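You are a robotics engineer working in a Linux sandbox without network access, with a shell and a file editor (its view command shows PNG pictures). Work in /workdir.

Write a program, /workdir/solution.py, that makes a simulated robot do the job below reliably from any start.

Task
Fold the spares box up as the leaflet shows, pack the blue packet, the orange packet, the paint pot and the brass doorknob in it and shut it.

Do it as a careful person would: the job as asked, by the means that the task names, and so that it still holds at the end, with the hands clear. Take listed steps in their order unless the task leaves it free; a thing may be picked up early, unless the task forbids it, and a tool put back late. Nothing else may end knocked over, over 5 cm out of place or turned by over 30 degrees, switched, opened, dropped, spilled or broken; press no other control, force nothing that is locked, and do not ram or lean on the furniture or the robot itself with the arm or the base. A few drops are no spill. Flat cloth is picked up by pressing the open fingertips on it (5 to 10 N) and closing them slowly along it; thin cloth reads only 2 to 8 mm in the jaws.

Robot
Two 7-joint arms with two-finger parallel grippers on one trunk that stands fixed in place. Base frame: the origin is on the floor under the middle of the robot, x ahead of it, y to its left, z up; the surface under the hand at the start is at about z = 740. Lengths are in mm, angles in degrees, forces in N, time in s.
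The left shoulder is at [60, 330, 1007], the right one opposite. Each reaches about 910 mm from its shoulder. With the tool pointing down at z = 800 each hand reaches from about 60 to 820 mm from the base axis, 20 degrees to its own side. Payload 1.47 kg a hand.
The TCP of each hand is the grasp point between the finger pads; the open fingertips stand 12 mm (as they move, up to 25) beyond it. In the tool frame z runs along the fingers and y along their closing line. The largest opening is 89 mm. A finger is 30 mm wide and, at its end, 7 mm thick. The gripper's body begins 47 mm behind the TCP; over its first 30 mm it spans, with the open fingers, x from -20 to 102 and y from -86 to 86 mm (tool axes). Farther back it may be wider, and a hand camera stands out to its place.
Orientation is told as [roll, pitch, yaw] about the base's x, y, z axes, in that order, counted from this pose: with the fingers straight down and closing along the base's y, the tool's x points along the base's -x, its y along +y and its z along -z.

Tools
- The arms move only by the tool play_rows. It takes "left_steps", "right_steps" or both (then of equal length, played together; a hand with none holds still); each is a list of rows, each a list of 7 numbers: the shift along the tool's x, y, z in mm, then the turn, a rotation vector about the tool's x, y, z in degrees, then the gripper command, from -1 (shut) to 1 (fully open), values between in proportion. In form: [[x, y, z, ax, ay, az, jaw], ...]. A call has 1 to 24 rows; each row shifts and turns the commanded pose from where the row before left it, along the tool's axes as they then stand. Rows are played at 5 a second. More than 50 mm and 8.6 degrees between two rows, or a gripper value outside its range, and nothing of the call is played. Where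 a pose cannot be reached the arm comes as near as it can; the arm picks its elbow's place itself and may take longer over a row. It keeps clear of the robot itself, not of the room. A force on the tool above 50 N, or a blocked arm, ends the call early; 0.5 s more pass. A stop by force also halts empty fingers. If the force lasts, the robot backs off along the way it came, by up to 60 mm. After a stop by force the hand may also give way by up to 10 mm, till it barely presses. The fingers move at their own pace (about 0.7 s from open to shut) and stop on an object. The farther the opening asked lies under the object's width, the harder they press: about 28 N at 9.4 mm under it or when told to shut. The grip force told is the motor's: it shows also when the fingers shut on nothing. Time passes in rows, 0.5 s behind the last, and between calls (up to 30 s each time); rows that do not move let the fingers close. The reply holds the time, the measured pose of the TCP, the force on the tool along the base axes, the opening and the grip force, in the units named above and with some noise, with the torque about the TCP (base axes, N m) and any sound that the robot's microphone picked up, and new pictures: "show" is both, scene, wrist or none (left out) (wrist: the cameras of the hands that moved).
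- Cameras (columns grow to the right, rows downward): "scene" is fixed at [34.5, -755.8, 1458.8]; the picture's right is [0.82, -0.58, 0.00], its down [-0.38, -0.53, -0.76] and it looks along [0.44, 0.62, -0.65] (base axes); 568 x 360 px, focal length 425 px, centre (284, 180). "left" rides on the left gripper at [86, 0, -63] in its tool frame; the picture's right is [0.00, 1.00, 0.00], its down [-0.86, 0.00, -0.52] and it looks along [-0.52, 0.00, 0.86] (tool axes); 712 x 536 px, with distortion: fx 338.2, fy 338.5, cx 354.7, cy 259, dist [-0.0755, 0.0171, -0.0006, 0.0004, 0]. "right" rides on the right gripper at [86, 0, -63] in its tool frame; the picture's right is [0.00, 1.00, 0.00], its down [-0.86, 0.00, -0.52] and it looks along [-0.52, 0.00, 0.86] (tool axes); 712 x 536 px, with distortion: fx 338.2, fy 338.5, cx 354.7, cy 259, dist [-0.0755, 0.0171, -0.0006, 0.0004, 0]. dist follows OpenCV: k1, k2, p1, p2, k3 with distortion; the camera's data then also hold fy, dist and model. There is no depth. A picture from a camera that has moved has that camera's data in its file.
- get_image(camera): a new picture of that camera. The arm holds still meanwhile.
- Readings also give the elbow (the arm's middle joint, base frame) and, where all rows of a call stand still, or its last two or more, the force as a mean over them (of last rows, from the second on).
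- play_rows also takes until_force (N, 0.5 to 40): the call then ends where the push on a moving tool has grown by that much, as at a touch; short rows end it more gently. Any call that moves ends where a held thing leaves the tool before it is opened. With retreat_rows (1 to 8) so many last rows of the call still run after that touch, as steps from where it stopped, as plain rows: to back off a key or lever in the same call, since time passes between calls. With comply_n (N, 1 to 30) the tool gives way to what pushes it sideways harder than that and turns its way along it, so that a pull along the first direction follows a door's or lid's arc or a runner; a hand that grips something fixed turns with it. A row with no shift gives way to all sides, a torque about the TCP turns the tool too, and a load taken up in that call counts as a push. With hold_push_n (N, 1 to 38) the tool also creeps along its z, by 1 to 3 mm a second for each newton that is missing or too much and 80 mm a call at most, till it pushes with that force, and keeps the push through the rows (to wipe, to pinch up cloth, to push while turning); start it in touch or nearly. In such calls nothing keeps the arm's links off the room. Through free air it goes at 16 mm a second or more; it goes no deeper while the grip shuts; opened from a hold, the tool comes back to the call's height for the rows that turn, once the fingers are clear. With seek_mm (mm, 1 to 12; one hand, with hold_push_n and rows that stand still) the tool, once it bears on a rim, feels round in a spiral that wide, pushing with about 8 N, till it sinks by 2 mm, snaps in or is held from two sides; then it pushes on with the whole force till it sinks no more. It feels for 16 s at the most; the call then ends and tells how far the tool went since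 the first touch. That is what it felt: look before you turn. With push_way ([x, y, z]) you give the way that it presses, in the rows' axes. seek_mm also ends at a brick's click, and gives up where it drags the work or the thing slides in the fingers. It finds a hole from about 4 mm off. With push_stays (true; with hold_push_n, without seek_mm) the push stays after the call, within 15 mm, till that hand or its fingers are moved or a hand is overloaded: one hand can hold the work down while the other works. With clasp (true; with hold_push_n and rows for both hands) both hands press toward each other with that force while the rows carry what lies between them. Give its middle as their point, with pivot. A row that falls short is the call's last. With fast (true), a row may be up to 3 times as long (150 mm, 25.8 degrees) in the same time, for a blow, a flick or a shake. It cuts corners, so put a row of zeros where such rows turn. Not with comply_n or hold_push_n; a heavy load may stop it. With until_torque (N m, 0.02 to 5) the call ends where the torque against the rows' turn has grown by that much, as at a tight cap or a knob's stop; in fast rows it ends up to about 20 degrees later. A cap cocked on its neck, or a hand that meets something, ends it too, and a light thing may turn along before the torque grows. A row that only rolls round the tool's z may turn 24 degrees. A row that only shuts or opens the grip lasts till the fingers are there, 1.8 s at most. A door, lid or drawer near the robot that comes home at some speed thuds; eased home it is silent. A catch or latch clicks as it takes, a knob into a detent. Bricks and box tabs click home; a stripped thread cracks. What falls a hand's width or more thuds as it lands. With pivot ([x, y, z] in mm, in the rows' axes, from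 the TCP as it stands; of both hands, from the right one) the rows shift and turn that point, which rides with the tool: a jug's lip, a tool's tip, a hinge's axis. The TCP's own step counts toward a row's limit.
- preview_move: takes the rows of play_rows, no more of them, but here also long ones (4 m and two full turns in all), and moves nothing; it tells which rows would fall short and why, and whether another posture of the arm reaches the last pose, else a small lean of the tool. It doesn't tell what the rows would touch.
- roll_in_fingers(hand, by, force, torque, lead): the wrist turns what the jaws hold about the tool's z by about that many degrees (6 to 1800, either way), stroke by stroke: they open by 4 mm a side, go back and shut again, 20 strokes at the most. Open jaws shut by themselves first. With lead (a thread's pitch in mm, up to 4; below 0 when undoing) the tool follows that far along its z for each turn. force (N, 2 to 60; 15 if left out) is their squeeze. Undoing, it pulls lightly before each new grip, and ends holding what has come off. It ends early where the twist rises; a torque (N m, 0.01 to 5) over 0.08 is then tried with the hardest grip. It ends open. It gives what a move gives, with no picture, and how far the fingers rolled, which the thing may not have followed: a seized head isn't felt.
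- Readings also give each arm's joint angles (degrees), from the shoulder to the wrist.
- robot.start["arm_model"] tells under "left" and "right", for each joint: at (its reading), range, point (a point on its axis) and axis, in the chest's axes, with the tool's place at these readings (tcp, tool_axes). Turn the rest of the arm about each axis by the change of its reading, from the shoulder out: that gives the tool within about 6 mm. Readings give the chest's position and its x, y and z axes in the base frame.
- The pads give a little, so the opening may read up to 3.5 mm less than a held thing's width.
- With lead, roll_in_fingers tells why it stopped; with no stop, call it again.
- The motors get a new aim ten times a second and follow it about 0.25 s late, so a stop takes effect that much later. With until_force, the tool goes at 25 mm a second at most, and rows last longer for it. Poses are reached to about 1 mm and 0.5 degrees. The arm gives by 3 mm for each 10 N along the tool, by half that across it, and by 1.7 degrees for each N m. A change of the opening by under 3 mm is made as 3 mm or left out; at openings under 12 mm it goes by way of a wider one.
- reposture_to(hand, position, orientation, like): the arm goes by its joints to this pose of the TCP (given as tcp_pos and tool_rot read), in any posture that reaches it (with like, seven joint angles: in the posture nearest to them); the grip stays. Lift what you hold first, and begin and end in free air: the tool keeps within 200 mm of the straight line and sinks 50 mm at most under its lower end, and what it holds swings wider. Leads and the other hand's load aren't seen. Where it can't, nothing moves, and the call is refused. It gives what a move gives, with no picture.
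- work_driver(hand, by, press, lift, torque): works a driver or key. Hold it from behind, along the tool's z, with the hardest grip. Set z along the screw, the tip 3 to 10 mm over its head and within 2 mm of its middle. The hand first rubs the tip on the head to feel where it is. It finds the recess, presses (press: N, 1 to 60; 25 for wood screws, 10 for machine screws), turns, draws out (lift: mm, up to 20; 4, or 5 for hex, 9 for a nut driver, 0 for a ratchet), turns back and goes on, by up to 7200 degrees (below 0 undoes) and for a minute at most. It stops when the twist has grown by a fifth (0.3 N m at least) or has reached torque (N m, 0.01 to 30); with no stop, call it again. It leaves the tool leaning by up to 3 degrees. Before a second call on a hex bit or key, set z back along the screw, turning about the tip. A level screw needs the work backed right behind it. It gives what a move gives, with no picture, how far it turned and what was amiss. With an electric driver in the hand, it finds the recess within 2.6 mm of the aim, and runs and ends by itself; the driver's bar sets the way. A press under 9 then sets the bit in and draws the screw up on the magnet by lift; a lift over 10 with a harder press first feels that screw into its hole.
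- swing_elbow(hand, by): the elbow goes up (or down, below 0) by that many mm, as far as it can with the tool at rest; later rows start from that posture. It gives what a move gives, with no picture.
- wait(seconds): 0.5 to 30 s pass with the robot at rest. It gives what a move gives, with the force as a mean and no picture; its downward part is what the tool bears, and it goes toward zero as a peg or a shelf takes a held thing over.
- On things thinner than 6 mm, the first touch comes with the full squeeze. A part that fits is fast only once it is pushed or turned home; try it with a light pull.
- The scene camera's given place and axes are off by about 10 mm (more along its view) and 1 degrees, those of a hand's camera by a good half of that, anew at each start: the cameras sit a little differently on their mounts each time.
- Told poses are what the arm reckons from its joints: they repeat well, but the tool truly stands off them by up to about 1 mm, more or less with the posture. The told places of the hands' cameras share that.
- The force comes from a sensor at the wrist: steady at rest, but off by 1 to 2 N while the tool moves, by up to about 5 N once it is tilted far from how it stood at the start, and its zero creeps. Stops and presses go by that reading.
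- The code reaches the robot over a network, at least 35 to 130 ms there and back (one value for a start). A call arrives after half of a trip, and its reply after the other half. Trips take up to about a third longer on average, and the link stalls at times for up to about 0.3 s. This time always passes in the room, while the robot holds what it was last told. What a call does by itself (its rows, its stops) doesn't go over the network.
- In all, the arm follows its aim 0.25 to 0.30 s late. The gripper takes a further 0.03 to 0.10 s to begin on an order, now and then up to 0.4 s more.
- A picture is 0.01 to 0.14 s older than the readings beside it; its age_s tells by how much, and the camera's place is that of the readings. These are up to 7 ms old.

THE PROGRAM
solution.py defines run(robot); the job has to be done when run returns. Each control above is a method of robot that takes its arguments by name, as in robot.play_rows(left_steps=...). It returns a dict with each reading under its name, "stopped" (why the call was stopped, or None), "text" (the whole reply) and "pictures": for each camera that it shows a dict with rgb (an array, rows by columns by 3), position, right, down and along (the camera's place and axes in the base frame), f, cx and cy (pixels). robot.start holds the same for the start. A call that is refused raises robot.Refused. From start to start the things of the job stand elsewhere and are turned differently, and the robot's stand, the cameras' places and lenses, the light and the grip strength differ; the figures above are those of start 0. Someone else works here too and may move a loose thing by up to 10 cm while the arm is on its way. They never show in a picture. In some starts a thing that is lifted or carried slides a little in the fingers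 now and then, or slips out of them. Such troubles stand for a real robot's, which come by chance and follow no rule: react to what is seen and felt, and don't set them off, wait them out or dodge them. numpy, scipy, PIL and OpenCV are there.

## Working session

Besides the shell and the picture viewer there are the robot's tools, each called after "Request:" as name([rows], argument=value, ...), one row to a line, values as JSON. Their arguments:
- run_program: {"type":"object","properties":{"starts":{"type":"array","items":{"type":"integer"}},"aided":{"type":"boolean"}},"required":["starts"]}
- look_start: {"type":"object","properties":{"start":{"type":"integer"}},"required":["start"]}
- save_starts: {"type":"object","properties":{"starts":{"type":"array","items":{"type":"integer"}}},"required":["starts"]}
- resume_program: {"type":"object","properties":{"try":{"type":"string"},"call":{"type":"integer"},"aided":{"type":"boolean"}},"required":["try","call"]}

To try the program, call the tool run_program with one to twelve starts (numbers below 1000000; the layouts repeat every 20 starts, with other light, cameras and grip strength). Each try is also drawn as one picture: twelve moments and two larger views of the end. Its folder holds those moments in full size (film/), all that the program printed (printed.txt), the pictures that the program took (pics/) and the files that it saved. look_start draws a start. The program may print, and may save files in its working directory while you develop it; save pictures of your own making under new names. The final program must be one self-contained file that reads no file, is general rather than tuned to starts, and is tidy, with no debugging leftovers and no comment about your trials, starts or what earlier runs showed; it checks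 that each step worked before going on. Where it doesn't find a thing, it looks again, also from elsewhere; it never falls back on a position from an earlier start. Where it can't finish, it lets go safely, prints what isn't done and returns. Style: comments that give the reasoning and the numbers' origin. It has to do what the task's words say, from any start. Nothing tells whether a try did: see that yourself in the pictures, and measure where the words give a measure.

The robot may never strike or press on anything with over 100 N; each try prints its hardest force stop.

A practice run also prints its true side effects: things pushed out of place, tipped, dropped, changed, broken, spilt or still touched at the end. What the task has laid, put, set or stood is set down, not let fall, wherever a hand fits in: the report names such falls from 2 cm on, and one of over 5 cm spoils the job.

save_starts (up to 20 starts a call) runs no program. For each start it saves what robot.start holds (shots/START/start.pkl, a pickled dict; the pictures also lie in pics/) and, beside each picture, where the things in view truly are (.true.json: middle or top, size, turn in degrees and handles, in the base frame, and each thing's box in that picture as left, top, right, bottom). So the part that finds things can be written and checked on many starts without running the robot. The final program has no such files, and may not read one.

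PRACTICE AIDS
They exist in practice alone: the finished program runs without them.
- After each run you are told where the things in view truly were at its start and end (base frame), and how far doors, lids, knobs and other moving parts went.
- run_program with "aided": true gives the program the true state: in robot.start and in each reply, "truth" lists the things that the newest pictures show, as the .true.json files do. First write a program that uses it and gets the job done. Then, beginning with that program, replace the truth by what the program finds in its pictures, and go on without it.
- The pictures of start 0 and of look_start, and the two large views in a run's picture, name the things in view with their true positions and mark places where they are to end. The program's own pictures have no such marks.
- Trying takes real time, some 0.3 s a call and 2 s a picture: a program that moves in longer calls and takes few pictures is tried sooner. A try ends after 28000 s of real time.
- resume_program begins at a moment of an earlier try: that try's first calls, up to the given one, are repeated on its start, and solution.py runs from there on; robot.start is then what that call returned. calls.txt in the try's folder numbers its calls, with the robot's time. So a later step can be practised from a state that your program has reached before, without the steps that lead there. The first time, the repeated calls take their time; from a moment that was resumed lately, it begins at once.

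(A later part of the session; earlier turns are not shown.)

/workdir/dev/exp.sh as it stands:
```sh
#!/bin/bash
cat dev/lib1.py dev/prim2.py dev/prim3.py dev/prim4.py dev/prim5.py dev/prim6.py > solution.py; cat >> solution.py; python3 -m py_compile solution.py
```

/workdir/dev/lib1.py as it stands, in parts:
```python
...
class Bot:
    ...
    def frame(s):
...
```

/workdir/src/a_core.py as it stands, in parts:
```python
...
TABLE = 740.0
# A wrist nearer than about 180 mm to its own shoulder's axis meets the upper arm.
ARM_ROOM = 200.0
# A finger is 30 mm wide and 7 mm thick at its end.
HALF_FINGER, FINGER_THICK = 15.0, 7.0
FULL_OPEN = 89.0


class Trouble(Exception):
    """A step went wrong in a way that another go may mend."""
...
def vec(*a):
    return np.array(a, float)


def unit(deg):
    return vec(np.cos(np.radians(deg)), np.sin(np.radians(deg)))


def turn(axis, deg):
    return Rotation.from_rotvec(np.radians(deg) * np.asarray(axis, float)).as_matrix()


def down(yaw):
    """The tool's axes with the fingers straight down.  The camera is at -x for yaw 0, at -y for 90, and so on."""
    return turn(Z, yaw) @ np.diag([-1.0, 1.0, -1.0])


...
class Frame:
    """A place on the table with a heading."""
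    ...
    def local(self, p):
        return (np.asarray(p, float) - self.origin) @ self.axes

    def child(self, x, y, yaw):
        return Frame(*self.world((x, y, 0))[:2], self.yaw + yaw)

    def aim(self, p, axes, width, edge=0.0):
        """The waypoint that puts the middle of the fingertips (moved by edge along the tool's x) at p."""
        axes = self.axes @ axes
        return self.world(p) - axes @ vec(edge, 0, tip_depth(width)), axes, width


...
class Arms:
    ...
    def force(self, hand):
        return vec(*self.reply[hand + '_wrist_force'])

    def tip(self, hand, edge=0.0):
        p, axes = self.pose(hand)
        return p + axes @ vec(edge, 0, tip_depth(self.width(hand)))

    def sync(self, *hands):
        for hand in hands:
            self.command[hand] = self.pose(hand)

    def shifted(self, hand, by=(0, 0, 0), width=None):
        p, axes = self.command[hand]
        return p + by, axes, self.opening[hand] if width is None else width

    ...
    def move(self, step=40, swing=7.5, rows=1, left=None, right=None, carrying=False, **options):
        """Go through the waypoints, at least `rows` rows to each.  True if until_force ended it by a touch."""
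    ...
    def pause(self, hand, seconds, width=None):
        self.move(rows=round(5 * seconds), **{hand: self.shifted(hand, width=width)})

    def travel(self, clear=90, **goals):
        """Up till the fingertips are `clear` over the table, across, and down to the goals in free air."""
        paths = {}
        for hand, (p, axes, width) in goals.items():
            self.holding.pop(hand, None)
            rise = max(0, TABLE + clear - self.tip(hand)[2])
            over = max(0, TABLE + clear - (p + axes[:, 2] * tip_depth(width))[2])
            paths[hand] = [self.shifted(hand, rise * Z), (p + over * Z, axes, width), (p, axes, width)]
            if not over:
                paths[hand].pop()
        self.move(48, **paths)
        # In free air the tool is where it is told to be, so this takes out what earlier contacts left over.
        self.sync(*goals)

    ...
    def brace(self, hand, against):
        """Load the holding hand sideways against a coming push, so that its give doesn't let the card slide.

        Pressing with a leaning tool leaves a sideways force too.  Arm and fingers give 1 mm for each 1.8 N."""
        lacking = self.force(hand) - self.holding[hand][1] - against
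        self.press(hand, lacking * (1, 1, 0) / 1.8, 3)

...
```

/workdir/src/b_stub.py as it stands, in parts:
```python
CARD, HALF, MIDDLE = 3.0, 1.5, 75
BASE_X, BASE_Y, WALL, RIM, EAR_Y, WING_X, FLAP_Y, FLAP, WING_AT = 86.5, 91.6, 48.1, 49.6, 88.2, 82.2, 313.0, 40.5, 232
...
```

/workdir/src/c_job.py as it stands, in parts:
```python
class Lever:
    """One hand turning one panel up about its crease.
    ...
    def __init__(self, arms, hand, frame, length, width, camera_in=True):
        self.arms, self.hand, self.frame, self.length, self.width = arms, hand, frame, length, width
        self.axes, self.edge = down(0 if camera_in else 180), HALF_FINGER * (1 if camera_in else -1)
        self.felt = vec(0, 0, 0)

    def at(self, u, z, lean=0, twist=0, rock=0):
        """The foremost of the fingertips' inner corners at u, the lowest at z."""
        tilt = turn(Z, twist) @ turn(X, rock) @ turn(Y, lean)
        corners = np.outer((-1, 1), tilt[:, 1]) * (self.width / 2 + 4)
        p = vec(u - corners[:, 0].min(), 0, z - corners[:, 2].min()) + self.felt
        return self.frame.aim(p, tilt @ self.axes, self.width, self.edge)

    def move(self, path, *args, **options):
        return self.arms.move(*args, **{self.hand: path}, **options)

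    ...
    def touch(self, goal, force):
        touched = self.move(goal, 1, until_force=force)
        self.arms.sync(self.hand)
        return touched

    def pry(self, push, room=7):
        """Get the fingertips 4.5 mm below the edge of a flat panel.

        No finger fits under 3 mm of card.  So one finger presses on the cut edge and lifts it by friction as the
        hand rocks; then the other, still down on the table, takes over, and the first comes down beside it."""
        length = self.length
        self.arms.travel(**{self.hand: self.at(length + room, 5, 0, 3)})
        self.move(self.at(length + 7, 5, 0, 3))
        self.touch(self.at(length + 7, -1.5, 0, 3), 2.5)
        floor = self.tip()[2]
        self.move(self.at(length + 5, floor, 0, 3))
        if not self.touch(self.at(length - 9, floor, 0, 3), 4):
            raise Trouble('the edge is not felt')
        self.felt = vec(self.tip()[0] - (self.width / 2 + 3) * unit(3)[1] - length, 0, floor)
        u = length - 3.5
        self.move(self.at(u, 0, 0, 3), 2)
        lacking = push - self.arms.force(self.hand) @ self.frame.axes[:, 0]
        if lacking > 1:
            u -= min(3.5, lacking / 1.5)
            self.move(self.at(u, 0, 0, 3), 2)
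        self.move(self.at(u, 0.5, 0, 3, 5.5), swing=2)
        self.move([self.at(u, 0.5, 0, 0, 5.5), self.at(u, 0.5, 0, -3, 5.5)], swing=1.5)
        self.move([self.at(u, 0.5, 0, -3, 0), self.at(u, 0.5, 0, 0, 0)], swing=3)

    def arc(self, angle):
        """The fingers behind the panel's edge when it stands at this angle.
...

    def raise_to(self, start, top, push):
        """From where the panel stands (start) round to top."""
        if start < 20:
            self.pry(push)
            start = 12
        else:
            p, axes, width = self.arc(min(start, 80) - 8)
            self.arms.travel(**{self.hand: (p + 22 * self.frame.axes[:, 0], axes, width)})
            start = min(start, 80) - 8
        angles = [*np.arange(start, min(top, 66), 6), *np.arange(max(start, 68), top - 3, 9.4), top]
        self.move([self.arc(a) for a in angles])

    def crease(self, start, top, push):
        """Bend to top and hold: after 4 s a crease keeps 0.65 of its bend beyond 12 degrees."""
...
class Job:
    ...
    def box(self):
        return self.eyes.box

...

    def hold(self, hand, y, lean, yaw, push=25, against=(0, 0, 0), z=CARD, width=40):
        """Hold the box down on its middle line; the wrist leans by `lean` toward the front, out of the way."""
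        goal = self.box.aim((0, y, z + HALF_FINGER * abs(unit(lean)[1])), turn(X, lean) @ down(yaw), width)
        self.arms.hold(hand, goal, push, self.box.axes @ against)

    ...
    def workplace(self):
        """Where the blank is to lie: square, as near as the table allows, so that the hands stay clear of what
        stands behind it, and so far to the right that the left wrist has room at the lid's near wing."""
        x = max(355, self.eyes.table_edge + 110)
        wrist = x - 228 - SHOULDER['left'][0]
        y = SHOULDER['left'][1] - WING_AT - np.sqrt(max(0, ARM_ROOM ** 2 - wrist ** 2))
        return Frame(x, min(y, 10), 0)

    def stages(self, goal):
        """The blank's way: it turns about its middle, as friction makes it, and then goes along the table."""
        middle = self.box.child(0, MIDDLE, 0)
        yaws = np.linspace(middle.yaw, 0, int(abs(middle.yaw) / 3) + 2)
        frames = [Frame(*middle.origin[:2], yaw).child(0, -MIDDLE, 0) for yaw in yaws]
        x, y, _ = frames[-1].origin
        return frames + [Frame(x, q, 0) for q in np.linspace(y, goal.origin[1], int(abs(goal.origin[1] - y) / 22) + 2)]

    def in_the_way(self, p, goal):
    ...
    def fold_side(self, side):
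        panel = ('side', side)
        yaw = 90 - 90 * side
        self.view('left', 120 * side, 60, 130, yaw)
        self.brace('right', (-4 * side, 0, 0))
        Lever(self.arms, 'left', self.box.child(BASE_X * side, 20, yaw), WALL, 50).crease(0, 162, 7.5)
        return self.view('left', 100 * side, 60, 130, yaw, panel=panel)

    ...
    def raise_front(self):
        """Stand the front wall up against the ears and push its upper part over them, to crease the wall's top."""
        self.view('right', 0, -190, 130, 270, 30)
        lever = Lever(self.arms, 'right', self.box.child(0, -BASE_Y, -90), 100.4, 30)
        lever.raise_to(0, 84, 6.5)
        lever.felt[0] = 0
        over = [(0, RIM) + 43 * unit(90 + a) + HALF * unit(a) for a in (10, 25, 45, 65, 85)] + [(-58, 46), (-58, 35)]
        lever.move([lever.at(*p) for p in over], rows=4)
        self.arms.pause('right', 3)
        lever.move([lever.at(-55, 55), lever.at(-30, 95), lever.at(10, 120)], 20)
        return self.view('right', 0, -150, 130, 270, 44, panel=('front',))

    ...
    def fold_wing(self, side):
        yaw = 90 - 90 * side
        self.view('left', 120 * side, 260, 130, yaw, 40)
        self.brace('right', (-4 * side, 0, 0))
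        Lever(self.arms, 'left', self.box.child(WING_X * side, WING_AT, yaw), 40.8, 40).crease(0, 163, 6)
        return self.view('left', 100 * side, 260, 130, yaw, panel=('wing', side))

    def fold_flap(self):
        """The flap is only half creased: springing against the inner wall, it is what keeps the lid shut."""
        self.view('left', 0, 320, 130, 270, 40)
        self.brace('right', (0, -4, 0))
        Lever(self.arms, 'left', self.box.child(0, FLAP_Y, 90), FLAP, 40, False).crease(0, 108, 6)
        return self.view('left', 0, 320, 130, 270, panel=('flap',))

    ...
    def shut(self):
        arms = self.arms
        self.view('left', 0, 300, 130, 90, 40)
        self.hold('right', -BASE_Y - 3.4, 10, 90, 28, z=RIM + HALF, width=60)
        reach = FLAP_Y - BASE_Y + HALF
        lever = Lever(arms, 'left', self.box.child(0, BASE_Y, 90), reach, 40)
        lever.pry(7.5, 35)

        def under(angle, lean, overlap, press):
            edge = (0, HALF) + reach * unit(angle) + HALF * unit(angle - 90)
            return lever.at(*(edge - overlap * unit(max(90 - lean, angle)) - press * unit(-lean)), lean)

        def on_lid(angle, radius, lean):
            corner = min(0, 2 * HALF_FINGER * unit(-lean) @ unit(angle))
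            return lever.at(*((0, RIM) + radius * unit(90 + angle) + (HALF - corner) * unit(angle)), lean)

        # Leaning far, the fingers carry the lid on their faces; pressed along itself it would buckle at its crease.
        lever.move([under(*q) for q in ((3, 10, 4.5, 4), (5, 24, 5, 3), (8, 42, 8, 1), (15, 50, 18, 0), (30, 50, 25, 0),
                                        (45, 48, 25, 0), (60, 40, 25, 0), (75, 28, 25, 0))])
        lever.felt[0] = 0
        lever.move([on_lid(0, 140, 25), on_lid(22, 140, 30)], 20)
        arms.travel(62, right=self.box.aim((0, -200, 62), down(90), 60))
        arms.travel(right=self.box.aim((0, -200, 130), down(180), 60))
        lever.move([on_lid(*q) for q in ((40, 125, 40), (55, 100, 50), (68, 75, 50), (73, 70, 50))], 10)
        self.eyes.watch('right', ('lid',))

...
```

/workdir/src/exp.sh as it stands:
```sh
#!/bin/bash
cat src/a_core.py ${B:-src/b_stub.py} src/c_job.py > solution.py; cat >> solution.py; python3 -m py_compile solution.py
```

```bash
cd /workdir; python3 - <<'EOF'
s=open('src/a_core.py').read()
s=s.replace('''        paths = {}
        for hand, (p, axes, width) in goals.items():
            self.holding.pop(hand, None)
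''','''        paths = {}
        for hand, (p, axes, width) in goals.items():
            if self.holding.pop(hand, None):
                self.move(**{hand: self.shifted(hand, 30 * Z)})
                self.sync(hand)
''')
open('src/a_core.py','w').write(s)
EOF
src/exp.sh <<'EOF'
def run(robot):
    job = Job(robot); a = job.arms
    job.eyes.box = Frame(476.5, 9, 0.6)
    a.holding['right'] = 25, vec(0, 0, 0)
    print('holder', a.force('right'))
    job.brace('right', (4, 0, 0)); print('holder', a.force('right'))
    L = Lever(a, 'left', job.box.child(-BASE_X, 20, 180), WALL, 50)
    orig = L.move
    def mv(path, *args, **kw):
        r = orig(path, *args, **kw)
        th = {t['name']: t for t in robot.get_image(camera='left')['truth']}
        t = th.get('spares box left side', {})
        print(L.tip().round(1), (a.force('left') @ L.frame.axes).round(1), a.reply['left_moment'], t.get('now'), t.get('pivot'), a.force('right')); return r
    L.move = mv
    L.pry(7.5)
    L.move([L.arc(x) for x in (12, 18, 24)])
EOF
```

```text
(no output)
```

Request:
resume_program(try="042_start3", call=82, aided=true)

```text
start 3: the program ran to its end; ended at 168 s after 22 calls; force stops 0; side effects: spares box is still touched; picture: runs/044_start3/film.png
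truly, at the start (base frame, mm): spares box middle [484.0, -136.0, 741.0], turned 27.0 degrees; blue packet middle [485.0, -519.0, 751.0], turned -165.0 degrees; spares box inside top [483.0, -135.0, 743.0], turned 27.0 degrees; orange packet middle [407.0, -416.0, 752.0], turned 46.0 degrees; paint pot middle [573.0, -592.0, 758.0], turned 27.0 degrees; brass doorknob middle [521.0, -420.0, 755.0], turned 72.0 degrees; spares box back wall middle [431.0, -33.0, 741.0], turned to -0.0 degrees (shut 90.0, open 0.0); spares box right back ear middle [530.0, 16.0, 741.0], turned to 0.0 degrees (shut 90.0, open 0.0); spares box lid middle [381.0, 65.0, 741.0], turned to -0.0 degrees (shut 90.0, open 0.0); spares box right side middle [582.0, -86.0, 741.0], turned to 0.0 degrees (shut 90.0, open 0.0); spares box left back ear middle [333.0, -84.0, 741.0], turned to 0.0 degrees (shut 90.0, open 0.0); spares box right lid wing middle [469.0, 114.0, 741.0], turned to 0.0 degrees (shut 90.0, open 0.0); spares box left side middle [385.0, -187.0, 741.0], turned to 0.0 degrees (shut 90.0, open 0.0); spares box left lid wing middle [290.0, 22.0, 741.0], turned to 0.0 degrees (shut 90.0, open 0.0); spares box left front ear middle [439.0, -291.0, 741.0], turned to -0.0 degrees (shut 90.0, open 0.0); spares box front wall middle [536.0, -240.0, 741.0], turned to -0.0 degrees (shut 90.0, open 0.0)
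truly, at the end (base frame, mm): spares box middle [477.0, 9.0, 741.0], turned 1.0 degrees; spares box inside top [477.0, 10.0, 743.0], turned 1.0 degrees; orange packet middle [661.0, -496.0, 752.0], turned 0.0 degrees; paint pot middle [573.0, -592.0, 758.0], turned 27.0 degrees; spares box left side middle [366.0, 8.0, 741.0], turned to -0.0 degrees (shut 90.0, open 0.0); spares box front wall middle [478.0, -107.0, 742.0], turned to 0.1 degrees (shut 90.0, open 0.0); spares box right side middle [563.0, 10.0, 766.0], turned to 90.6 degrees (shut 90.0, open 0.0); spares box left back ear middle [366.0, 123.0, 742.0], turned to 0.0 degrees (shut 90.0, open 0.0); spares box right front ear middle [579.0, -104.0, 766.0], turned to -29.9 degrees (shut 90.0, open 0.0); spares box inner wall middle [478.0, -161.0, 742.0], turned to -0.1 degrees (shut 90.0, open 0.0); spares box left front ear middle [367.0, -110.0, 742.0], turned to 0.0 degrees (shut 90.0, open 0.0); spares box back wall middle [476.0, 125.0, 741.0], turned to 0.0 degrees (shut 90.0, open 0.0); spares box right back ear middle [576.0, 121.0, 766.0], turned to -29.9 degrees (shut 90.0, open 0.0); spares box left lid wing middle [374.0, 237.0, 742.0], turned to 0.0 degrees (shut 90.0, open 0.0); spares box lid middle [475.0, 235.0, 741.0], turned to -0.0 degrees (shut 90.0, open 0.0); spares box right lid wing middle [576.0, 239.0, 742.0], turned to 0.0 degrees (shut 90.0, open 0.0)
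truly, parts that move: spares box back wall turns from 90 (shut) to 0 (open) degrees: -0 at the start, -0 to -0 on the way, 0 at the end; spares box right back ear turns from 90 (shut) to 0 (open) degrees: 0 at the start, -64.4 to 0 on the way, -29.9 at the end; spares box lid turns from 90 (shut) to 0 (open) degrees: -0 at the start, -0 to -0 on the way, -0 at the end; spares box right side turns from 90 (shut) to 0 (open) degrees: 0 at the start, 0 to 156.8 on the way, 90.6 at the end; spares box left back ear turns from 90 (shut) to 0 (open) degrees: 0 at the start, 0 to 0 on the way, 0 at the end; spares box right lid wing turns from 90 (shut) to 0 (open) degrees: 0 at the start, 0 to 0 on the way, 0 at the end; spares box left side turns from 90 (shut) to 0 (open) degrees: 0 at the start, 0 to 3.8 on the way, -0 at the end; spares box left lid wing turns from 90 (shut) to 0 (open) degrees: 0 at the start, 0 to 0 on the way, 0 at the end
holder [-4.8 -0.6 25.6]
holder [ 0.1  1.1 26.3]
[57.8  0.5  4.9] [0.5 0.2 0.2] [0.03, -0.07, -0.01] 0.0 [389.0, 8.0, 741.0] [ 0.1  1.1 25.9]
[57.8  0.3 -0.5] [0.3 0.3 0.1] [0.04, -0.04, 0.0] 0.0 [389.0, 8.0, 741.0] [-0.1  0.8 26.2]
[54.6 -0.4 -1.4] [0.6 0.3 0. ] [0.05, -0.08, 0.0] 0.0 [389.0, 8.0, 741.0] [ 0.2  0.7 26.2]
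[51.4 -0.2 -1. ] [0.4 0.1 0. ] [0.01, -0.04, -0.01] 0.0 [389.0, 8.0, 741.0] [ 0.1  1.1 25.9]
[51.1  0.3 -1.1] [ 5.4 -0.3  2.1] [0.0, 0.02, -0.14] 0.0 [389.0, 8.0, 741.0] [ 0.4  1.3 25.9]
[51.1  0.7 -1.2] [ 8.1 -0.9  3. ] [-0.03, 0.07, -0.22] 0.0 [389.0, 8.0, 741.0] [ 0.2  0.8 26. ]
[48.9  0.5  1.7] [ 4.5  1.  -1.6] [0.11, 0.07, -0.13] 3.8 [390.0, 8.0, 741.0] [ 0.4  0.8 26.1]
[50.8  0.4  2.1] [ 9.7 -0.1  3.5] [0.12, 0.11, 0.27] 0.9 [390.0, 8.0, 741.0] [ 0.6  1.  25.8]
[49.6  0.5 -0.9] [ 6.8  0.1 -1. ] [0.0, 0.1, -0.2] 0.9 [390.0, 8.0, 741.0] [ 0.2  1.2 26.4]
[41.4 -0.  15.3] [0.5 0.4 0.1] [0.05, -0.07, 0.02] -0.0 [390.0, 8.0, 741.0] [ 1.2  1.1 25.4]
```

```bash
cd /workdir; src/exp.sh <<'EOF'
def run(robot):
    job = Job(robot); a = job.arms
    job.eyes.box = Frame(476.5, 9, 0.6)
    F = job.box.child(-BASE_X, 20, 180)
    for name, axes, w, edge in (('narrow', turn(Z, 3) @ down(0), 50, 15), ('narrow0', down(0), 0, 15), ('pad', turn(Y, 8) @ down(90), 60, 0)):
        out = []
        def at(u, z):
            if name == 'pad': return F.aim((u - 30 * unit(8)[0], 0, z + 30 * unit(8)[1]), axes, w)
            return F.aim((u, 0, z), axes, w, edge)
        a.travel(left=at(WALL + 12, 10)); a.move(left=at(WALL + 12, 10))
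        for z in (-7, -4, -2, -1, 0, 1, 2):
            a.move(4, left=at(WALL + 8, z)); a.pause('left', .4); f0 = a.force('left')
            a.move(2, left=at(WALL - 4, z)); a.pause('left', .6)
            p = F.local(a.tip('left', edge)); f = (a.force('left') - f0) @ F.axes
            out.append(f'{z}: u {p[0]:.1f} z {p[2]:.1f} F {f[0]:.1f} {f[2]:.1f}')
            a.move(4, left=at(WALL + 8, z))
        print(name, ' | '.join(out))
EOF
```

```text
(no output)
```

Request:
resume_program(try="042_start3", call=82, aided=true)

```text
start 3: the program ran to its end; ended at 289 s after 111 calls; force stops 0; side effects: spares box is still touched; picture: runs/045_start3/film.png
truly, at the start (base frame, mm): spares box middle [484.0, -136.0, 741.0], turned 27.0 degrees; blue packet middle [485.0, -519.0, 751.0], turned -165.0 degrees; spares box inside top [483.0, -135.0, 743.0], turned 27.0 degrees; orange packet middle [407.0, -416.0, 752.0], turned 46.0 degrees; paint pot middle [573.0, -592.0, 758.0], turned 27.0 degrees; brass doorknob middle [521.0, -420.0, 755.0], turned 72.0 degrees; spares box back wall middle [431.0, -33.0, 741.0], turned to -0.0 degrees (shut 90.0, open 0.0); spares box right back ear middle [530.0, 16.0, 741.0], turned to 0.0 degrees (shut 90.0, open 0.0); spares box lid middle [381.0, 65.0, 741.0], turned to -0.0 degrees (shut 90.0, open 0.0); spares box right side middle [582.0, -86.0, 741.0], turned to 0.0 degrees (shut 90.0, open 0.0); spares box left back ear middle [333.0, -84.0, 741.0], turned to 0.0 degrees (shut 90.0, open 0.0); spares box right lid wing middle [469.0, 114.0, 741.0], turned to 0.0 degrees (shut 90.0, open 0.0); spares box left side middle [385.0, -187.0, 741.0], turned to 0.0 degrees (shut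 90.0, open 0.0); spares box left lid wing middle [290.0, 22.0, 741.0], turned to 0.0 degrees (shut 90.0, open 0.0); spares box left front ear middle [439.0, -291.0, 741.0], turned to -0.0 degrees (shut 90.0, open 0.0); spares box front wall middle [536.0, -240.0, 741.0], turned to -0.0 degrees (shut 90.0, open 0.0)
truly, at the end (base frame, mm): spares box middle [479.0, 8.0, 741.0], turned 1.0 degrees; spares box inside top [479.0, 10.0, 743.0], turned 1.0 degrees; orange packet middle [661.0, -496.0, 752.0], turned 0.0 degrees; paint pot middle [573.0, -592.0, 758.0], turned 27.0 degrees; spares box left side middle [368.0, 7.0, 741.0], turned to -0.0 degrees (shut 90.0, open 0.0); spares box front wall middle [480.0, -107.0, 742.0], turned to 0.1 degrees (shut 90.0, open 0.0); spares box wall top middle [480.0, -135.0, 742.0], turned to -0.1 degrees (shut 90.0, open 0.0); spares box left back ear middle [367.0, 122.0, 742.0], turned to 0.0 degrees (shut 90.0, open 0.0); spares box right side middle [565.0, 10.0, 766.0], turned to 90.6 degrees (shut 90.0, open 0.0); spares box right front ear middle [581.0, -104.0, 766.0], turned to -29.9 degrees (shut 90.0, open 0.0); spares box inner wall middle [481.0, -162.0, 742.0], turned to -0.1 degrees (shut 90.0, open 0.0); spares box left front ear middle [369.0, -110.0, 742.0], turned to 0.0 degrees (shut 90.0, open 0.0); spares box back wall middle [477.0, 124.0, 741.0], turned to 0.0 degrees (shut 90.0, open 0.0); spares box right back ear middle [577.0, 121.0, 766.0], turned to -29.9 degrees (shut 90.0, open 0.0); spares box left lid wing middle [375.0, 237.0, 742.0], turned to 0.0 degrees (shut 90.0, open 0.0); spares box lid middle [476.0, 235.0, 741.0], turned to -0.0 degrees (shut 90.0, open 0.0)
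truly, parts that move: spares box back wall turns from 90 (shut) to 0 (open) degrees: -0 at the start, -0 to -0 on the way, 0 at the end; spares box right back ear turns from 90 (shut) to 0 (open) degrees: 0 at the start, -29.9 to 0 on the way, -29.9 at the end; spares box lid turns from 90 (shut) to 0 (open) degrees: -0 at the start, -0 to -0 on the way, -0 at the end; spares box right side turns from 90 (shut) to 0 (open) degrees: 0 at the start, 0 to 90.7 on the way, 90.6 at the end; spares box left back ear turns from 90 (shut) to 0 (open) degrees: 0 at the start, 0 to 0 on the way, 0 at the end; spares box right lid wing turns from 90 (shut) to 0 (open) degrees: 0 at the start, 0 to 0 on the way, 0 at the end; spares box left side turns from 90 (shut) to 0 (open) degrees: 0 at the start, 0 to 0.2 on the way, -0 at the end; spares box left lid wing turns from 90 (shut) to 0 (open) degrees: 0 at the start, 0 to 0 on the way, 0 at the end
narrow -7: u 50.8 z -7.0 F 12.5 4.1 | -4: u 50.9 z -4.7 F 12.4 3.8 | -2: u 51.0 z -2.1 F 11.7 4.4 | -1: u 51.0 z -2.1 F 12.5 3.8 | 0: u 47.3 z 0.1 F 7.6 1.9 | 1: u 47.3 z 1.1 F 6.7 2.1 | 2: u 47.0 z 1.5 F 5.8 1.3
narrow0 -7: u 49.6 z -6.9 F 9.9 4.1 | -4: u 49.7 z -4.5 F 10.4 4.0 | -2: u 49.4 z -2.7 F 10.2 4.4 | -1: u 49.6 z -1.7 F 10.1 4.0 | 0: u 49.5 z -0.9 F 9.6 3.9 | 1: u 45.9 z 0.5 F 3.2 0.7 | 2: u 45.7 z 1.6 F 2.5 0.0
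pad -7: u 19.0 z -2.6 F 7.7 0.1 | -4: u 18.4 z 0.2 F 7.9 1.6 | -2: u 18.5 z 2.7 F 6.9 2.2 | -1: u 17.9 z 3.7 F 6.6 1.4 | 0: u 16.7 z 4.2 F 4.2 1.0 | 1: u 14.6 z 5.8 F 1.6 2.4 | 2: u 14.7 z 6.8 F -0.2 2.4
```

```bash
cd /workdir; python3 - <<'EOF'
s=open('src/a_core.py').read()
s=s.replace('''# A wrist nearer than about 180 mm to its own shoulder's axis meets the upper arm.
ARM_ROOM = 200.0
# A finger is 30 mm wide and 7 mm thick at its end.
HALF_FINGER, FINGER_THICK = 15.0, 7.0
''','''# A wrist nearer than about 170 mm to its own shoulder's axis meets the upper arm.
ARM_ROOM = 187.0
# A finger is 30 mm wide and 7 mm thick at its end; its last 3.5 mm, the nib, are set back by 3.6 mm on both sides.
HALF_FINGER, FINGER_THICK, NIB = 15.0, 7.0, 3.6
''')
open('src/a_core.py','w').write(s)
s=open('src/c_job.py').read()
a=s.index('    def at(self, u, z, lean=0, twist=0, rock=0):'); b=s.index('    def move(self, path')
s=s[:a]+'''    def at(self, u, z, lean=0, lead=0, lift=0):
        """The foremost of the fingertips' inner corners at u, the lowest at z; one finger leads and lifts by so many mm."""
        span = self.width + 8
        tilt = turn(Z, np.degrees(lead / span)) @ turn(X, np.degrees(lift / span)) @ turn(Y, lean)
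        p = vec(u + abs(lead) / 2, 0, z + lift / 2) + self.felt
        return self.frame.aim(p, tilt @ self.axes, self.width, self.edge)

'''+s[b:]
a=s.index('    def pry(self, push, room=7):'); b=s.index('    def raise_to(self')
s=s[:a]+'''    def pry(self, push):
        """Get the fingertips 7 mm below the edge of a flat panel.

        No finger fits under 3 mm of card.  So one nib presses on the cut edge and lifts it by friction as the
        hand rocks; then the other finger, still down at the table, takes over, and the first comes down beside it."""
        length, lead = self.length, NIB + 3
        # The height is felt on the card, since the table may end before the panel does.
        self.felt = vec(0, 0, 0)
        self.arms.travel(**{self.hand: self.at(length - 42, CARD + 5, 0, lead)})
        if not self.touch(self.at(length - 42, CARD - 3, 0, lead), 2):
            raise Trouble('the panel is not felt')
        self.felt[2] = self.tip()[2] - CARD
        self.move([self.at(length - 42, 9, 0, lead), self.at(length + 6, 9, 0, lead)], 25)
        self.move(self.at(length + 6, 0.9, 0, lead), 4)
        self.move(self.at(length + 1, 0.9, 0, lead))
        free = self.arms.force(self.hand)
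        if not self.touch(self.at(length - 13, 0.9, 0, lead), 4):
            raise Trouble('the edge is not felt')
        self.felt[0] = self.tip()[0] - lead / 2 + NIB - length
        u = length - push / 1.8
        self.move(self.at(u - NIB, 0.9, 0, lead), 2)
        lacking = push - (self.arms.force(self.hand) - free) @ self.frame.axes[:, 0]
        u -= np.clip(lacking / 1.5, 0, 3.5)
        self.move([self.at(u - NIB, 0.9, 0, lead), self.at(u - NIB - 0.7, 0.9, 0, lead, 8.5)], 2, 2)
        self.move([self.at(u - NIB - 0.7, 0.7, 0, NIB, 8.5), self.at(u - 0.7, 0.7, 0, 0, 8.5),
                   self.at(u - 0.7, 0.7, 0, -3.5, 8.5)], swing=2)
        self.move([self.at(u - 0.7, 0.7, 0, -3.5), self.at(u - 0.7, 0.7)], swing=3)
        self.pressed = length - u

    def arc(self, angle):
        """The fingers behind the panel's edge when it stands at this angle.

        As soon as the table leaves room, they lean by 18 degrees so that their faces lift, and press in less."""
        corner = (0, HALF) + self.length * unit(angle) + HALF * unit(angle - 90)
        lean = np.interp(angle, [60, 100], [18, 8]) if angle > 60 else np.interp(corner[1], [8.5, 16.7], [0, 18])
        overlap = np.interp(angle, [40, 70], [7.5, 9])
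        press = np.interp(angle, [15, 35, 60], [self.pressed, 4.5, 3.5])
        face = max(90 - lean, angle)
        u, z = corner - overlap * unit(face) - press * unit(face - 90)
        return self.at(u, max(z, 0.7 + (2 * HALF_FINGER - NIB) * unit(lean)[1]), lean)

'''+s[b:]
s=s.replace("        self.felt = vec(0, 0, 0)\n\n    def at","        self.felt, self.pressed = vec(0, 0, 0), 4.5\n\n    def at")
s=s.replace("lever.pry(7.5, 35)","lever.pry(7.5)")
s=s.replace("((3, 10, 4.5, 4), (5, 24, 5, 3), (8, 42, 8, 1),","((3, 8, 7, 5), (5, 24, 7.5, 4.5), (8, 42, 10, 3),")
s=s.replace("x = max(355, self.eyes.table_edge + 110)","x = max(375, self.eyes.table_edge + 110)")
s=s.replace('''        return frames + [Frame(x, q, 0) for q in np.linspace(y, goal.origin[1], int(abs(goal.origin[1] - y) / 22) + 2)]
''','''        # Friction at the pushing fingers lets it go up to 10 degrees aslant.
        far = abs(goal.origin[1] - y)
        end = np.clip(goal.origin[0], x - 0.17 * far, x + 0.17 * far), goal.origin[1]
        return frames + [Frame(*q, 0) for q in np.linspace((x, y), end, int(far / 22) + 2)]
''')
open('src/c_job.py','w').write(s)
EOF
src/exp.sh <<'EOF'
def run(robot):
    job = Job(robot); a = job.arms
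    job.eyes.box = Frame(476.5, 9, 0.6)
    a.holding['right'] = 25, vec(0, 0, 0)
    job.brace('right', (4, 0, 0))
    L = Lever(a, 'left', job.box.child(-BASE_X, 20, 180), WALL, 50)
    orig = L.move
    def mv(path, *args, **kw):
        r = orig(path, *args, **kw)
        th = {t['name']: t for t in robot.get_image(camera='left')['truth']}
        t = th.get('spares box left side', {})
        print(L.tip().round(1), (a.force('left') @ L.frame.axes).round(1), t.get('now'), t.get('pivot', [0])[0]); return r
    L.move = mv
    L.pry(7.5); print(L.felt, L.pressed)
    for x in (12, 18, 24, 36, 48, 60): L.move(L.arc(x), rows=2)
EOF
```

```text
(no output)
```

Request:
resume_program(try="042_start3", call=82, aided=true)

```text
start 3: the program ran to its end; ended at 174 s after 32 calls; force stops 0; side effects: spares box is still touched; picture: runs/046_start3/film.png
truly, at the start (base frame, mm): spares box middle [484.0, -136.0, 741.0], turned 27.0 degrees; blue packet middle [485.0, -519.0, 751.0], turned -165.0 degrees; spares box inside top [483.0, -135.0, 743.0], turned 27.0 degrees; orange packet middle [407.0, -416.0, 752.0], turned 46.0 degrees; paint pot middle [573.0, -592.0, 758.0], turned 27.0 degrees; brass doorknob middle [521.0, -420.0, 755.0], turned 72.0 degrees; spares box back wall middle [431.0, -33.0, 741.0], turned to -0.0 degrees (shut 90.0, open 0.0); spares box right back ear middle [530.0, 16.0, 741.0], turned to 0.0 degrees (shut 90.0, open 0.0); spares box lid middle [381.0, 65.0, 741.0], turned to -0.0 degrees (shut 90.0, open 0.0); spares box right side middle [582.0, -86.0, 741.0], turned to 0.0 degrees (shut 90.0, open 0.0); spares box left back ear middle [333.0, -84.0, 741.0], turned to 0.0 degrees (shut 90.0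, open 0.0); spares box right lid wing middle [469.0, 114.0, 741.0], turned to 0.0 degrees (shut 90.0, open 0.0); spares box left side middle [385.0, -187.0, 741.0], turned to 0.0 degrees (shut 90.0, open 0.0); spares box left lid wing middle [290.0, 22.0, 741.0], turned to 0.0 degrees (shut 90.0, open 0.0); spares box left front ear middle [439.0, -291.0, 741.0], turned to -0.0 degrees (shut 90.0, open 0.0); spares box front wall middle [536.0, -240.0, 741.0], turned to -0.0 degrees (shut 90.0, open 0.0)
truly, at the end (base frame, mm): spares box middle [477.0, 9.0, 741.0], turned 0.0 degrees; spares box inside top [477.0, 10.0, 743.0], turned 0.0 degrees; orange packet middle [661.0, -496.0, 752.0], turned 0.0 degrees; paint pot middle [573.0, -592.0, 758.0], turned 27.0 degrees; spares box left side middle [367.0, 8.0, 742.0], turned to 0.0 degrees (shut 90.0, open 0.0); spares box front wall middle [478.0, -107.0, 742.0], turned to 0.1 degrees (shut 90.0, open 0.0); spares box right side middle [564.0, 9.0, 766.0], turned to 90.6 degrees (shut 90.0, open 0.0); spares box left back ear middle [366.0, 123.0, 742.0], turned to 0.0 degrees (shut 90.0, open 0.0); spares box right front ear middle [579.0, -104.0, 766.0], turned to -29.9 degrees (shut 90.0, open 0.0); spares box inner wall middle [479.0, -161.0, 742.0], turned to -0.1 degrees (shut 90.0, open 0.0); spares box left front ear middle [368.0, -109.0, 742.0], turned to 0.0 degrees (shut 90.0, open 0.0); spares box back wall middle [477.0, 124.0, 741.0], turned to 0.0 degrees (shut 90.0, open 0.0); spares box right back ear middle [576.0, 121.0, 766.0], turned to -29.9 degrees (shut 90.0, open 0.0); spares box left lid wing middle [375.0, 237.0, 742.0], turned to 0.0 degrees (shut 90.0, open 0.0); spares box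 lid middle [476.0, 235.0, 741.0], turned to -0.0 degrees (shut 90.0, open 0.0); spares box right lid wing middle [577.0, 239.0, 742.0], turned to 0.0 degrees (shut 90.0, open 0.0)
truly, parts that move: spares box back wall turns from 90 (shut) to 0 (open) degrees: -0 at the start, -0 to -0 on the way, 0 at the end; spares box right back ear turns from 90 (shut) to 0 (open) degrees: 0 at the start, -29.9 to 0 on the way, -29.9 at the end; spares box lid turns from 90 (shut) to 0 (open) degrees: -0 at the start, -0 to -0 on the way, -0 at the end; spares box right side turns from 90 (shut) to 0 (open) degrees: 0 at the start, 0 to 90.7 on the way, 90.6 at the end; spares box left back ear turns from 90 (shut) to 0 (open) degrees: 0 at the start, 0 to 0 on the way, 0 at the end; spares box right lid wing turns from 90 (shut) to 0 (open) degrees: 0 at the start, 0 to 0 on the way, 0 at the end; spares box left side turns from 90 (shut) to 0 (open) degrees: 0 at the start, 0 to 7.2 on the way, 0 at the end; spares box left lid wing turns from 90 (shut) to 0 (open) degrees: 0 at the start, 0 to 0 on the way, 0 at the end
[10.8 -0.4  3.1] [ 0.6 -0.2  0.2] -0.0 389.0
[57.1 -0.8  8.5] [ 0.4  0.5 -0.2] -0.0 389.0
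[56.9 -0.1  0.5] [ 0.5 -0.2  0.1] -0.0 389.0
[51.5 -0.   0.6] [ 0.3 -0.1  0.2] -0.0 389.0
[51.2  0.3  1. ] [ 1.2 -0.   0.4] 0.0 389.0
[50.6  0.7  1. ] [8.5 0.1 3.9] -0.0 389.0
[50.3  0.5  3.4] [ 6.4  1.9 -2.2] 7.2 389.0
[50.8 -0.1  3.5] [ 4.5  1.4 -1.6] 0.5 390.0
[49.9 -0.1 -0.2] [ 6.5 -1.2  1.6] 0.5 390.0
[3.42754861 0.         0.05115834] 4.166666666666664
[47.7 -0.1  2.1] [ 4.1  0.3 -0.9] 1.4 390.0
[47.1 -0.3  7.3] [ 6.6  1.3 -1.9] 6.9 390.0
[41.2  0.1 14.1] [ 0.3 -0.   0. ] 0.0 391.0
[36.6  0.6 22.2] [ 0.6 -0.  -0.1] 0.0 391.0
[30.8  0.1 29.3] [ 0.9  0.2 -0.3] 0.0 391.0
[23.3 -0.4 34.9] [ 0.6  0.2 -0.3] 0.0 391.0
```

```bash
cd /workdir; python3 - <<'EOF'
s=open('src/c_job.py').read()
a=s.index("        self.felt[0] = self.tip()[0] - lead / 2 + NIB - length"); b=s.index('    def arc(self, angle):')
s=s[:a]+'''        u = self.tip()[0] - lead / 2 - push / GIVE
        self.move(self.at(u, 0.6, 0, lead), 2)
        u -= np.clip((push - (self.arms.force(self.hand) - free) @ self.frame.axes[:, 0]) / GIVE, 0, 4)
        self.move([self.at(u, 0.6, 0, lead), self.at(u - 1, 0.6, 0, lead, 8.5)], 3, 3)
        self.move([self.at(u - 1, 0.6, 0, 2, 8.5), self.at(u, 0.6, 0, -3.5, 8.5), self.at(u, 0.6, 0, -3.5),
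                   self.at(u, 0.6)], swing=4)
        self.felt[0] = self.tip()[0] - np.sqrt(length ** 2 - 8 ** 2)
        self.pressed = push / GIVE

'''+s[b:]
s=s.replace("self.move(self.at(length + 6, 0.9, 0, lead), 4)","self.move(self.at(length + 6, 0.6, 0, lead), 4)").replace("self.at(length + 1, 0.9, 0, lead)","self.at(length + 3, 0.6, 0, lead)").replace("self.at(length - 13, 0.9, 0, lead)","self.at(length - 13, 0.6, 0, lead)")
s=s.replace("[self.pressed, 4.5, 3.5]","[self.pressed, 6, 4.5]")
s=s.replace("crease(0, 162, 7.5)","crease(0, 162, 12)").replace("crease(0, 163, 6)","crease(0, 163, 12)").replace("crease(0, 108, 6)","crease(0, 108, 12)").replace("raise_to(0, 84, 6.5)","raise_to(0, 84, 9)").replace("lever.pry(7.5)","lever.pry(9)")
s=s.replace("def hold(self, hand, y, lean, yaw, push=25,","def hold(self, hand, y, lean, yaw, push=35,")
s=s.replace("(-4 * side, 0, 0)","(-5 * side, 0, 0)").replace("(0, -4, 0)","(0, -5, 0)")
open('src/c_job.py','w').write(s)
s=open('src/a_core.py').read()
s=s.replace("FULL_OPEN = 89.0","FULL_OPEN = 89.0\n# Arm and fingers give 1 mm to so many newtons across the tool.\nGIVE = 1.8")
s=s.replace('''Pressing with a leaning tool leaves a sideways force too.  Arm and fingers give 1 mm for each 1.8 N."""''','''Pressing with a leaning tool leaves a sideways force too."""''').replace("(1, 1, 0) / 1.8","(1, 1, 0) / GIVE")
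open('src/a_core.py','w').write(s)
EOF
src/exp.sh <<'EOF'
def run(robot):
    job = Job(robot); a = job.arms
    job.eyes.box = Frame(476.5, 9, 0.6)
    a.holding['right'] = 35, vec(0, 0, 0)
    job.brace('right', (5, 0, 0))
    L = Lever(a, 'left', job.box.child(-BASE_X, 20, 180), WALL, 50)
    orig = L.move
    def mv(path, *args, **kw):
        r = orig(path, *args, **kw)
        th = {t['name']: t for t in robot.get_image(camera='left')['truth']}
        t = th.get('spares box left side', {})
        print(L.tip().round(1), (a.force('left') @ L.frame.axes).round(1), t.get('now'), t.get('pivot', [0])[0]); return r
    L.move = mv
    L.pry(12); print(L.felt, L.pressed)
    for x in (12, 18, 24, 36, 48, 60): L.move(L.arc(x), rows=2)
EOF
```

```text
(no output)
```

Request:
resume_program(try="042_start3", call=82, aided=true)

```text
start 3: the program ran to its end; ended at 174 s after 30 calls; force stops 0; side effects: spares box is still touched; picture: runs/047_start3/film.png
truly, at the start (base frame, mm): spares box middle [484.0, -136.0, 741.0], turned 27.0 degrees; blue packet middle [485.0, -519.0, 751.0], turned -165.0 degrees; spares box inside top [483.0, -135.0, 743.0], turned 27.0 degrees; orange packet middle [407.0, -416.0, 752.0], turned 46.0 degrees; paint pot middle [573.0, -592.0, 758.0], turned 27.0 degrees; brass doorknob middle [521.0, -420.0, 755.0], turned 72.0 degrees; spares box back wall middle [431.0, -33.0, 741.0], turned to -0.0 degrees (shut 90.0, open 0.0); spares box right back ear middle [530.0, 16.0, 741.0], turned to 0.0 degrees (shut 90.0, open 0.0); spares box lid middle [381.0, 65.0, 741.0], turned to -0.0 degrees (shut 90.0, open 0.0); spares box right side middle [582.0, -86.0, 741.0], turned to 0.0 degrees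 (shut 90.0, open 0.0); spares box left back ear middle [333.0, -84.0, 741.0], turned to 0.0 degrees (shut 90.0, open 0.0); spares box right lid wing middle [469.0, 114.0, 741.0], turned to 0.0 degrees (shut 90.0, open 0.0); spares box left side middle [385.0, -187.0, 741.0], turned to 0.0 degrees (shut 90.0, open 0.0); spares box left lid wing middle [290.0, 22.0, 741.0], turned to 0.0 degrees (shut 90.0, open 0.0); spares box left front ear middle [439.0, -291.0, 741.0], turned to -0.0 degrees (shut 90.0, open 0.0); spares box front wall middle [536.0, -240.0, 741.0], turned to -0.0 degrees (shut 90.0, open 0.0)
truly, at the end (base frame, mm): spares box middle [481.0, 8.0, 741.0], turned 0.0 degrees; spares box inside top [481.0, 10.0, 743.0], turned 0.0 degrees; orange packet middle [661.0, -496.0, 752.0], turned 0.0 degrees; paint pot middle [573.0, -592.0, 758.0], turned 27.0 degrees; spares box left side middle [371.0, 9.0, 744.0], turned to 5.1 degrees (shut 90.0, open 0.0); spares box front wall middle [481.0, -108.0, 742.0], turned to 0.1 degrees (shut 90.0, open 0.0); spares box right side middle [568.0, 8.0, 766.0], turned to 90.5 degrees (shut 90.0, open 0.0); spares box left back ear middle [372.0, 124.0, 744.0], turned to 0.0 degrees (shut 90.0, open 0.0); spares box inner wall middle [480.0, -162.0, 742.0], turned to -0.1 degrees (shut 90.0, open 0.0); spares box right front ear middle [581.0, -106.0, 766.0], turned to -29.9 degrees (shut 90.0, open 0.0); spares box left front ear middle [370.0, -109.0, 744.0], turned to 0.0 degrees (shut 90.0, open 0.0); spares box back wall middle [482.0, 124.0, 742.0], turned to 0.0 degrees (shut 90.0, open 0.0); spares box right back ear middle [582.0, 119.0, 766.0], turned to -29.9 degrees (shut 90.0, open 0.0);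 spares box left lid wing middle [382.0, 238.0, 742.0], turned to 0.0 degrees (shut 90.0, open 0.0); spares box lid middle [483.0, 234.0, 742.0], turned to -0.0 degrees (shut 90.0, open 0.0); spares box right lid wing middle [583.0, 237.0, 742.0], turned to 0.0 degrees (shut 90.0, open 0.0)
truly, parts that move: spares box back wall turns from 90 (shut) to 0 (open) degrees: -0 at the start, -0 to -0 on the way, 0 at the end; spares box right back ear turns from 90 (shut) to 0 (open) degrees: 0 at the start, -29.9 to 0 on the way, -29.9 at the end; spares box lid turns from 90 (shut) to 0 (open) degrees: -0 at the start, -0 to -0 on the way, -0 at the end; spares box right side turns from 90 (shut) to 0 (open) degrees: 0 at the start, 0 to 90.7 on the way, 90.5 at the end; spares box left back ear turns from 90 (shut) to 0 (open) degrees: 0 at the start, 0 to 0 on the way, 0 at the end; spares box right lid wing turns from 90 (shut) to 0 (open) degrees: 0 at the start, 0 to 0 on the way, 0 at the end; spares box left side turns from 90 (shut) to 0 (open) degrees: 0 at the start, 0 to 21.4 on the way, 5.1 at the end; spares box left lid wing turns from 90 (shut) to 0 (open) degrees: 0 at the start, 0 to 0 on the way, 0 at the end
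[10.7 -0.3  3. ] [ 0.7 -0.1  0. ] -0.0 389.0
[55.9 -0.   9.1] [ 0.5 -0.  -0.1] -0.0 389.0
[55.1 -0.1  0.2] [0.6 0.1 0.1] -0.0 389.0
[52.5  0.4  0.8] [0.5 0.2 0. ] 0.0 389.0
[51.7  0.7  1.4] [ 1.2 -0.   0.3] -0.0 389.0
[50.2  2.7  0.5] [10.   1.6  5.8] -0.0 390.0
[46.2  0.1  2.7] [7.7 1.8 0.9] 1.0 391.0
[49.6 -1.6 -3. ] [17.4 -1.7  2.4] 1.0 391.0
[2.173618   0.         0.00337923] 6.666666666666666
[49.4 -1.5 -2.2] [10.2  0.3 -5.1] 1.0 391.0
[44.3 -1.4  6.3] [ 8.7 -0.7 -1.2] 5.4 393.0
[43.3 -1.5 11.4] [10.4 -1.1 -1.9] 11.3 393.0
[40.5 -1.4 19.5] [12.3 -1.3 -0.7] 21.4 393.0
[27.7 -0.7 29.1] [0.5 0.4 0. ] 5.1 395.0
[20.3 -0.4 35. ] [ 0.5 -0.1 -0.1] 5.1 395.0
```

```bash
cd /workdir; src/exp.sh <<'EOF'
def run(robot):
    job = Job(robot); a = job.arms
    job.eyes.box = Frame(476.5, 9, 0.6)
    F = job.box.child(-BASE_X, 20, 180)
    for name, axes, w, edge in (('narrow', down(0), 50, 15), ('pad', turn(Y, 10) @ down(90), 60, 0)):
        out = []
        def at(u, z):
            if name == 'pad': return F.aim((u - 30 * unit(10)[0], 0, z + 30 * unit(10)[1]), axes, w)
            return F.aim((u, 0, z), axes, w, edge)
        off = vec(30 * unit(10)[0], 0, -30 * unit(10)[1]) if name == 'pad' else 0
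        a.travel(left=at(WALL + 12, 10)); a.move(left=at(WALL + 12, 10))
        for u in (36, 42, 44, 45, 46, 47, 48, 49, 50):
            a.move(4, left=at(u, 7)); a.sync('left'); a.move(left=at(u, 6))
            t = a.move(0.5, left=at(u, -4), until_force=1.5); a.sync('left')
            p = F.local(a.tip('left', edge)) + off
            out.append(f'{p[0]:.1f}:{p[2]:.1f}' + ('' if t else '-'))
            a.move(left=a.shifted('left', 8 * Z))
        print(name, 'down u:z', ' '.join(out)); out = []
        for z in (-5, -2, -1, -0.5, 0, 0.5, 1, 1.5, 2):
            a.move(4, left=at(WALL + 8, z)); a.sync('left'); a.move(left=at(WALL + 4, z))
            t = a.move(0.5, left=at(WALL - 6, z), until_force=1.5); a.sync('left')
            p = F.local(a.tip('left', edge)) + off
            out.append(f'{p[2]:.1f}:{p[0]:.1f}' + ('' if t else '-'))
            a.move(4, left=at(WALL + 8, z))
        print(name, 'in z:u', ' '.join(out))
EOF
```

```text
(no output)
```

Request:
resume_program(try="042_start3", call=82, aided=true)

```text
start 3: the program ran to its end; ended at 354 s after 148 calls; force stops 0; side effects: spares box is still touched; picture: runs/048_start3/film.png
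truly, at the start (base frame, mm): spares box middle [484.0, -136.0, 741.0], turned 27.0 degrees; blue packet middle [485.0, -519.0, 751.0], turned -165.0 degrees; spares box inside top [483.0, -135.0, 743.0], turned 27.0 degrees; orange packet middle [407.0, -416.0, 752.0], turned 46.0 degrees; paint pot middle [573.0, -592.0, 758.0], turned 27.0 degrees; brass doorknob middle [521.0, -420.0, 755.0], turned 72.0 degrees; spares box back wall middle [431.0, -33.0, 741.0], turned to -0.0 degrees (shut 90.0, open 0.0); spares box right back ear middle [530.0, 16.0, 741.0], turned to 0.0 degrees (shut 90.0, open 0.0); spares box lid middle [381.0, 65.0, 741.0], turned to -0.0 degrees (shut 90.0, open 0.0); spares box right side middle [582.0, -86.0, 741.0], turned to 0.0 degrees (shut 90.0, open 0.0); spares box left back ear middle [333.0, -84.0, 741.0], turned to 0.0 degrees (shut 90.0, open 0.0); spares box right lid wing middle [469.0, 114.0, 741.0], turned to 0.0 degrees (shut 90.0, open 0.0); spares box left side middle [385.0, -187.0, 741.0], turned to 0.0 degrees (shut 90.0, open 0.0); spares box left lid wing middle [290.0, 22.0, 741.0], turned to 0.0 degrees (shut 90.0, open 0.0); spares box left front ear middle [439.0, -291.0, 741.0], turned to -0.0 degrees (shut 90.0, open 0.0); spares box front wall middle [536.0, -240.0, 741.0], turned to -0.0 degrees (shut 90.0, open 0.0)
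truly, at the end (base frame, mm): spares box middle [478.0, 9.0, 741.0], turned 1.0 degrees; spares box inside top [478.0, 11.0, 743.0], turned 1.0 degrees; orange packet middle [661.0, -496.0, 752.0], turned 0.0 degrees; paint pot middle [573.0, -592.0, 758.0], turned 27.0 degrees; spares box left side middle [367.0, 7.0, 741.0], turned to -0.0 degrees (shut 90.0, open 0.0); spares box front wall middle [480.0, -107.0, 742.0], turned to 0.1 degrees (shut 90.0, open 0.0); spares box wall top middle [480.0, -134.0, 742.0], turned to -0.1 degrees (shut 90.0, open 0.0); spares box left back ear middle [366.0, 122.0, 742.0], turned to 0.0 degrees (shut 90.0, open 0.0); spares box right side middle [564.0, 10.0, 766.0], turned to 90.6 degrees (shut 90.0, open 0.0); spares box right front ear middle [580.0, -103.0, 766.0], turned to -29.8 degrees (shut 90.0, open 0.0); spares box inner wall middle [480.0, -161.0, 742.0], turned to -0.1 degrees (shut 90.0, open 0.0); spares box left front ear middle [369.0, -110.0, 742.0], turned to 0.0 degrees (shut 90.0, open 0.0); spares box back wall middle [476.0, 125.0, 741.0], turned to 0.0 degrees (shut 90.0, open 0.0); spares box right back ear middle [576.0, 122.0, 766.0], turned to -29.9 degrees (shut 90.0, open 0.0); spares box left lid wing middle [374.0, 237.0, 742.0], turned to 0.0 degrees (shut 90.0, open 0.0); spares box lid middle [474.0, 235.0, 741.0], turned to -0.0 degrees (shut 90.0, open 0.0)
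truly, parts that move: spares box back wall turns from 90 (shut) to 0 (open) degrees: -0 at the start, -0 to -0 on the way, 0 at the end; spares box right back ear turns from 90 (shut) to 0 (open) degrees: 0 at the start, -29.9 to 0 on the way, -29.9 at the end; spares box lid turns from 90 (shut) to 0 (open) degrees: -0 at the start, -0 to -0 on the way, -0 at the end; spares box right side turns from 90 (shut) to 0 (open) degrees: 0 at the start, 0 to 90.7 on the way, 90.6 at the end; spares box left back ear turns from 90 (shut) to 0 (open) degrees: 0 at the start, 0 to 0 on the way, 0 at the end; spares box right lid wing turns from 90 (shut) to 0 (open) degrees: 0 at the start, 0 to 0 on the way, 0 at the end; spares box left side turns from 90 (shut) to 0 (open) degrees: 0 at the start, 0 to 1.1 on the way, -0 at the end; spares box left lid wing turns from 90 (shut) to 0 (open) degrees: 0 at the start, 0 to 0 on the way, 0 at the end
narrow down u:z 36.8:3.2 43.1:3.1 44.1:3.0 46.0:3.0 46.6:3.0 47.1:3.2 48.1:0.5 49.7:-0.1 50.5:-3.5-
narrow in z:u -4.6:50.1 -2.4:49.8 -1.6:49.9 -0.6:49.7 -0.1:49.7 0.4:49.2 1.8:47.6 1.9:47.6 3.1:47.6
pad down u:z 36.1:3.5 42.6:3.9 44.3:3.3 44.5:3.5 46.8:2.3 46.9:0.2 48.4:0.1 49.4:-3.9 50.9:-4.6-
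pad in z:u -4.6:49.3 -2.1:49.3 -1.0:49.1 0.0:48.8 0.3:46.1 1.2:46.0 2.4:45.5 1.7:46.1 2.2:46.2
```

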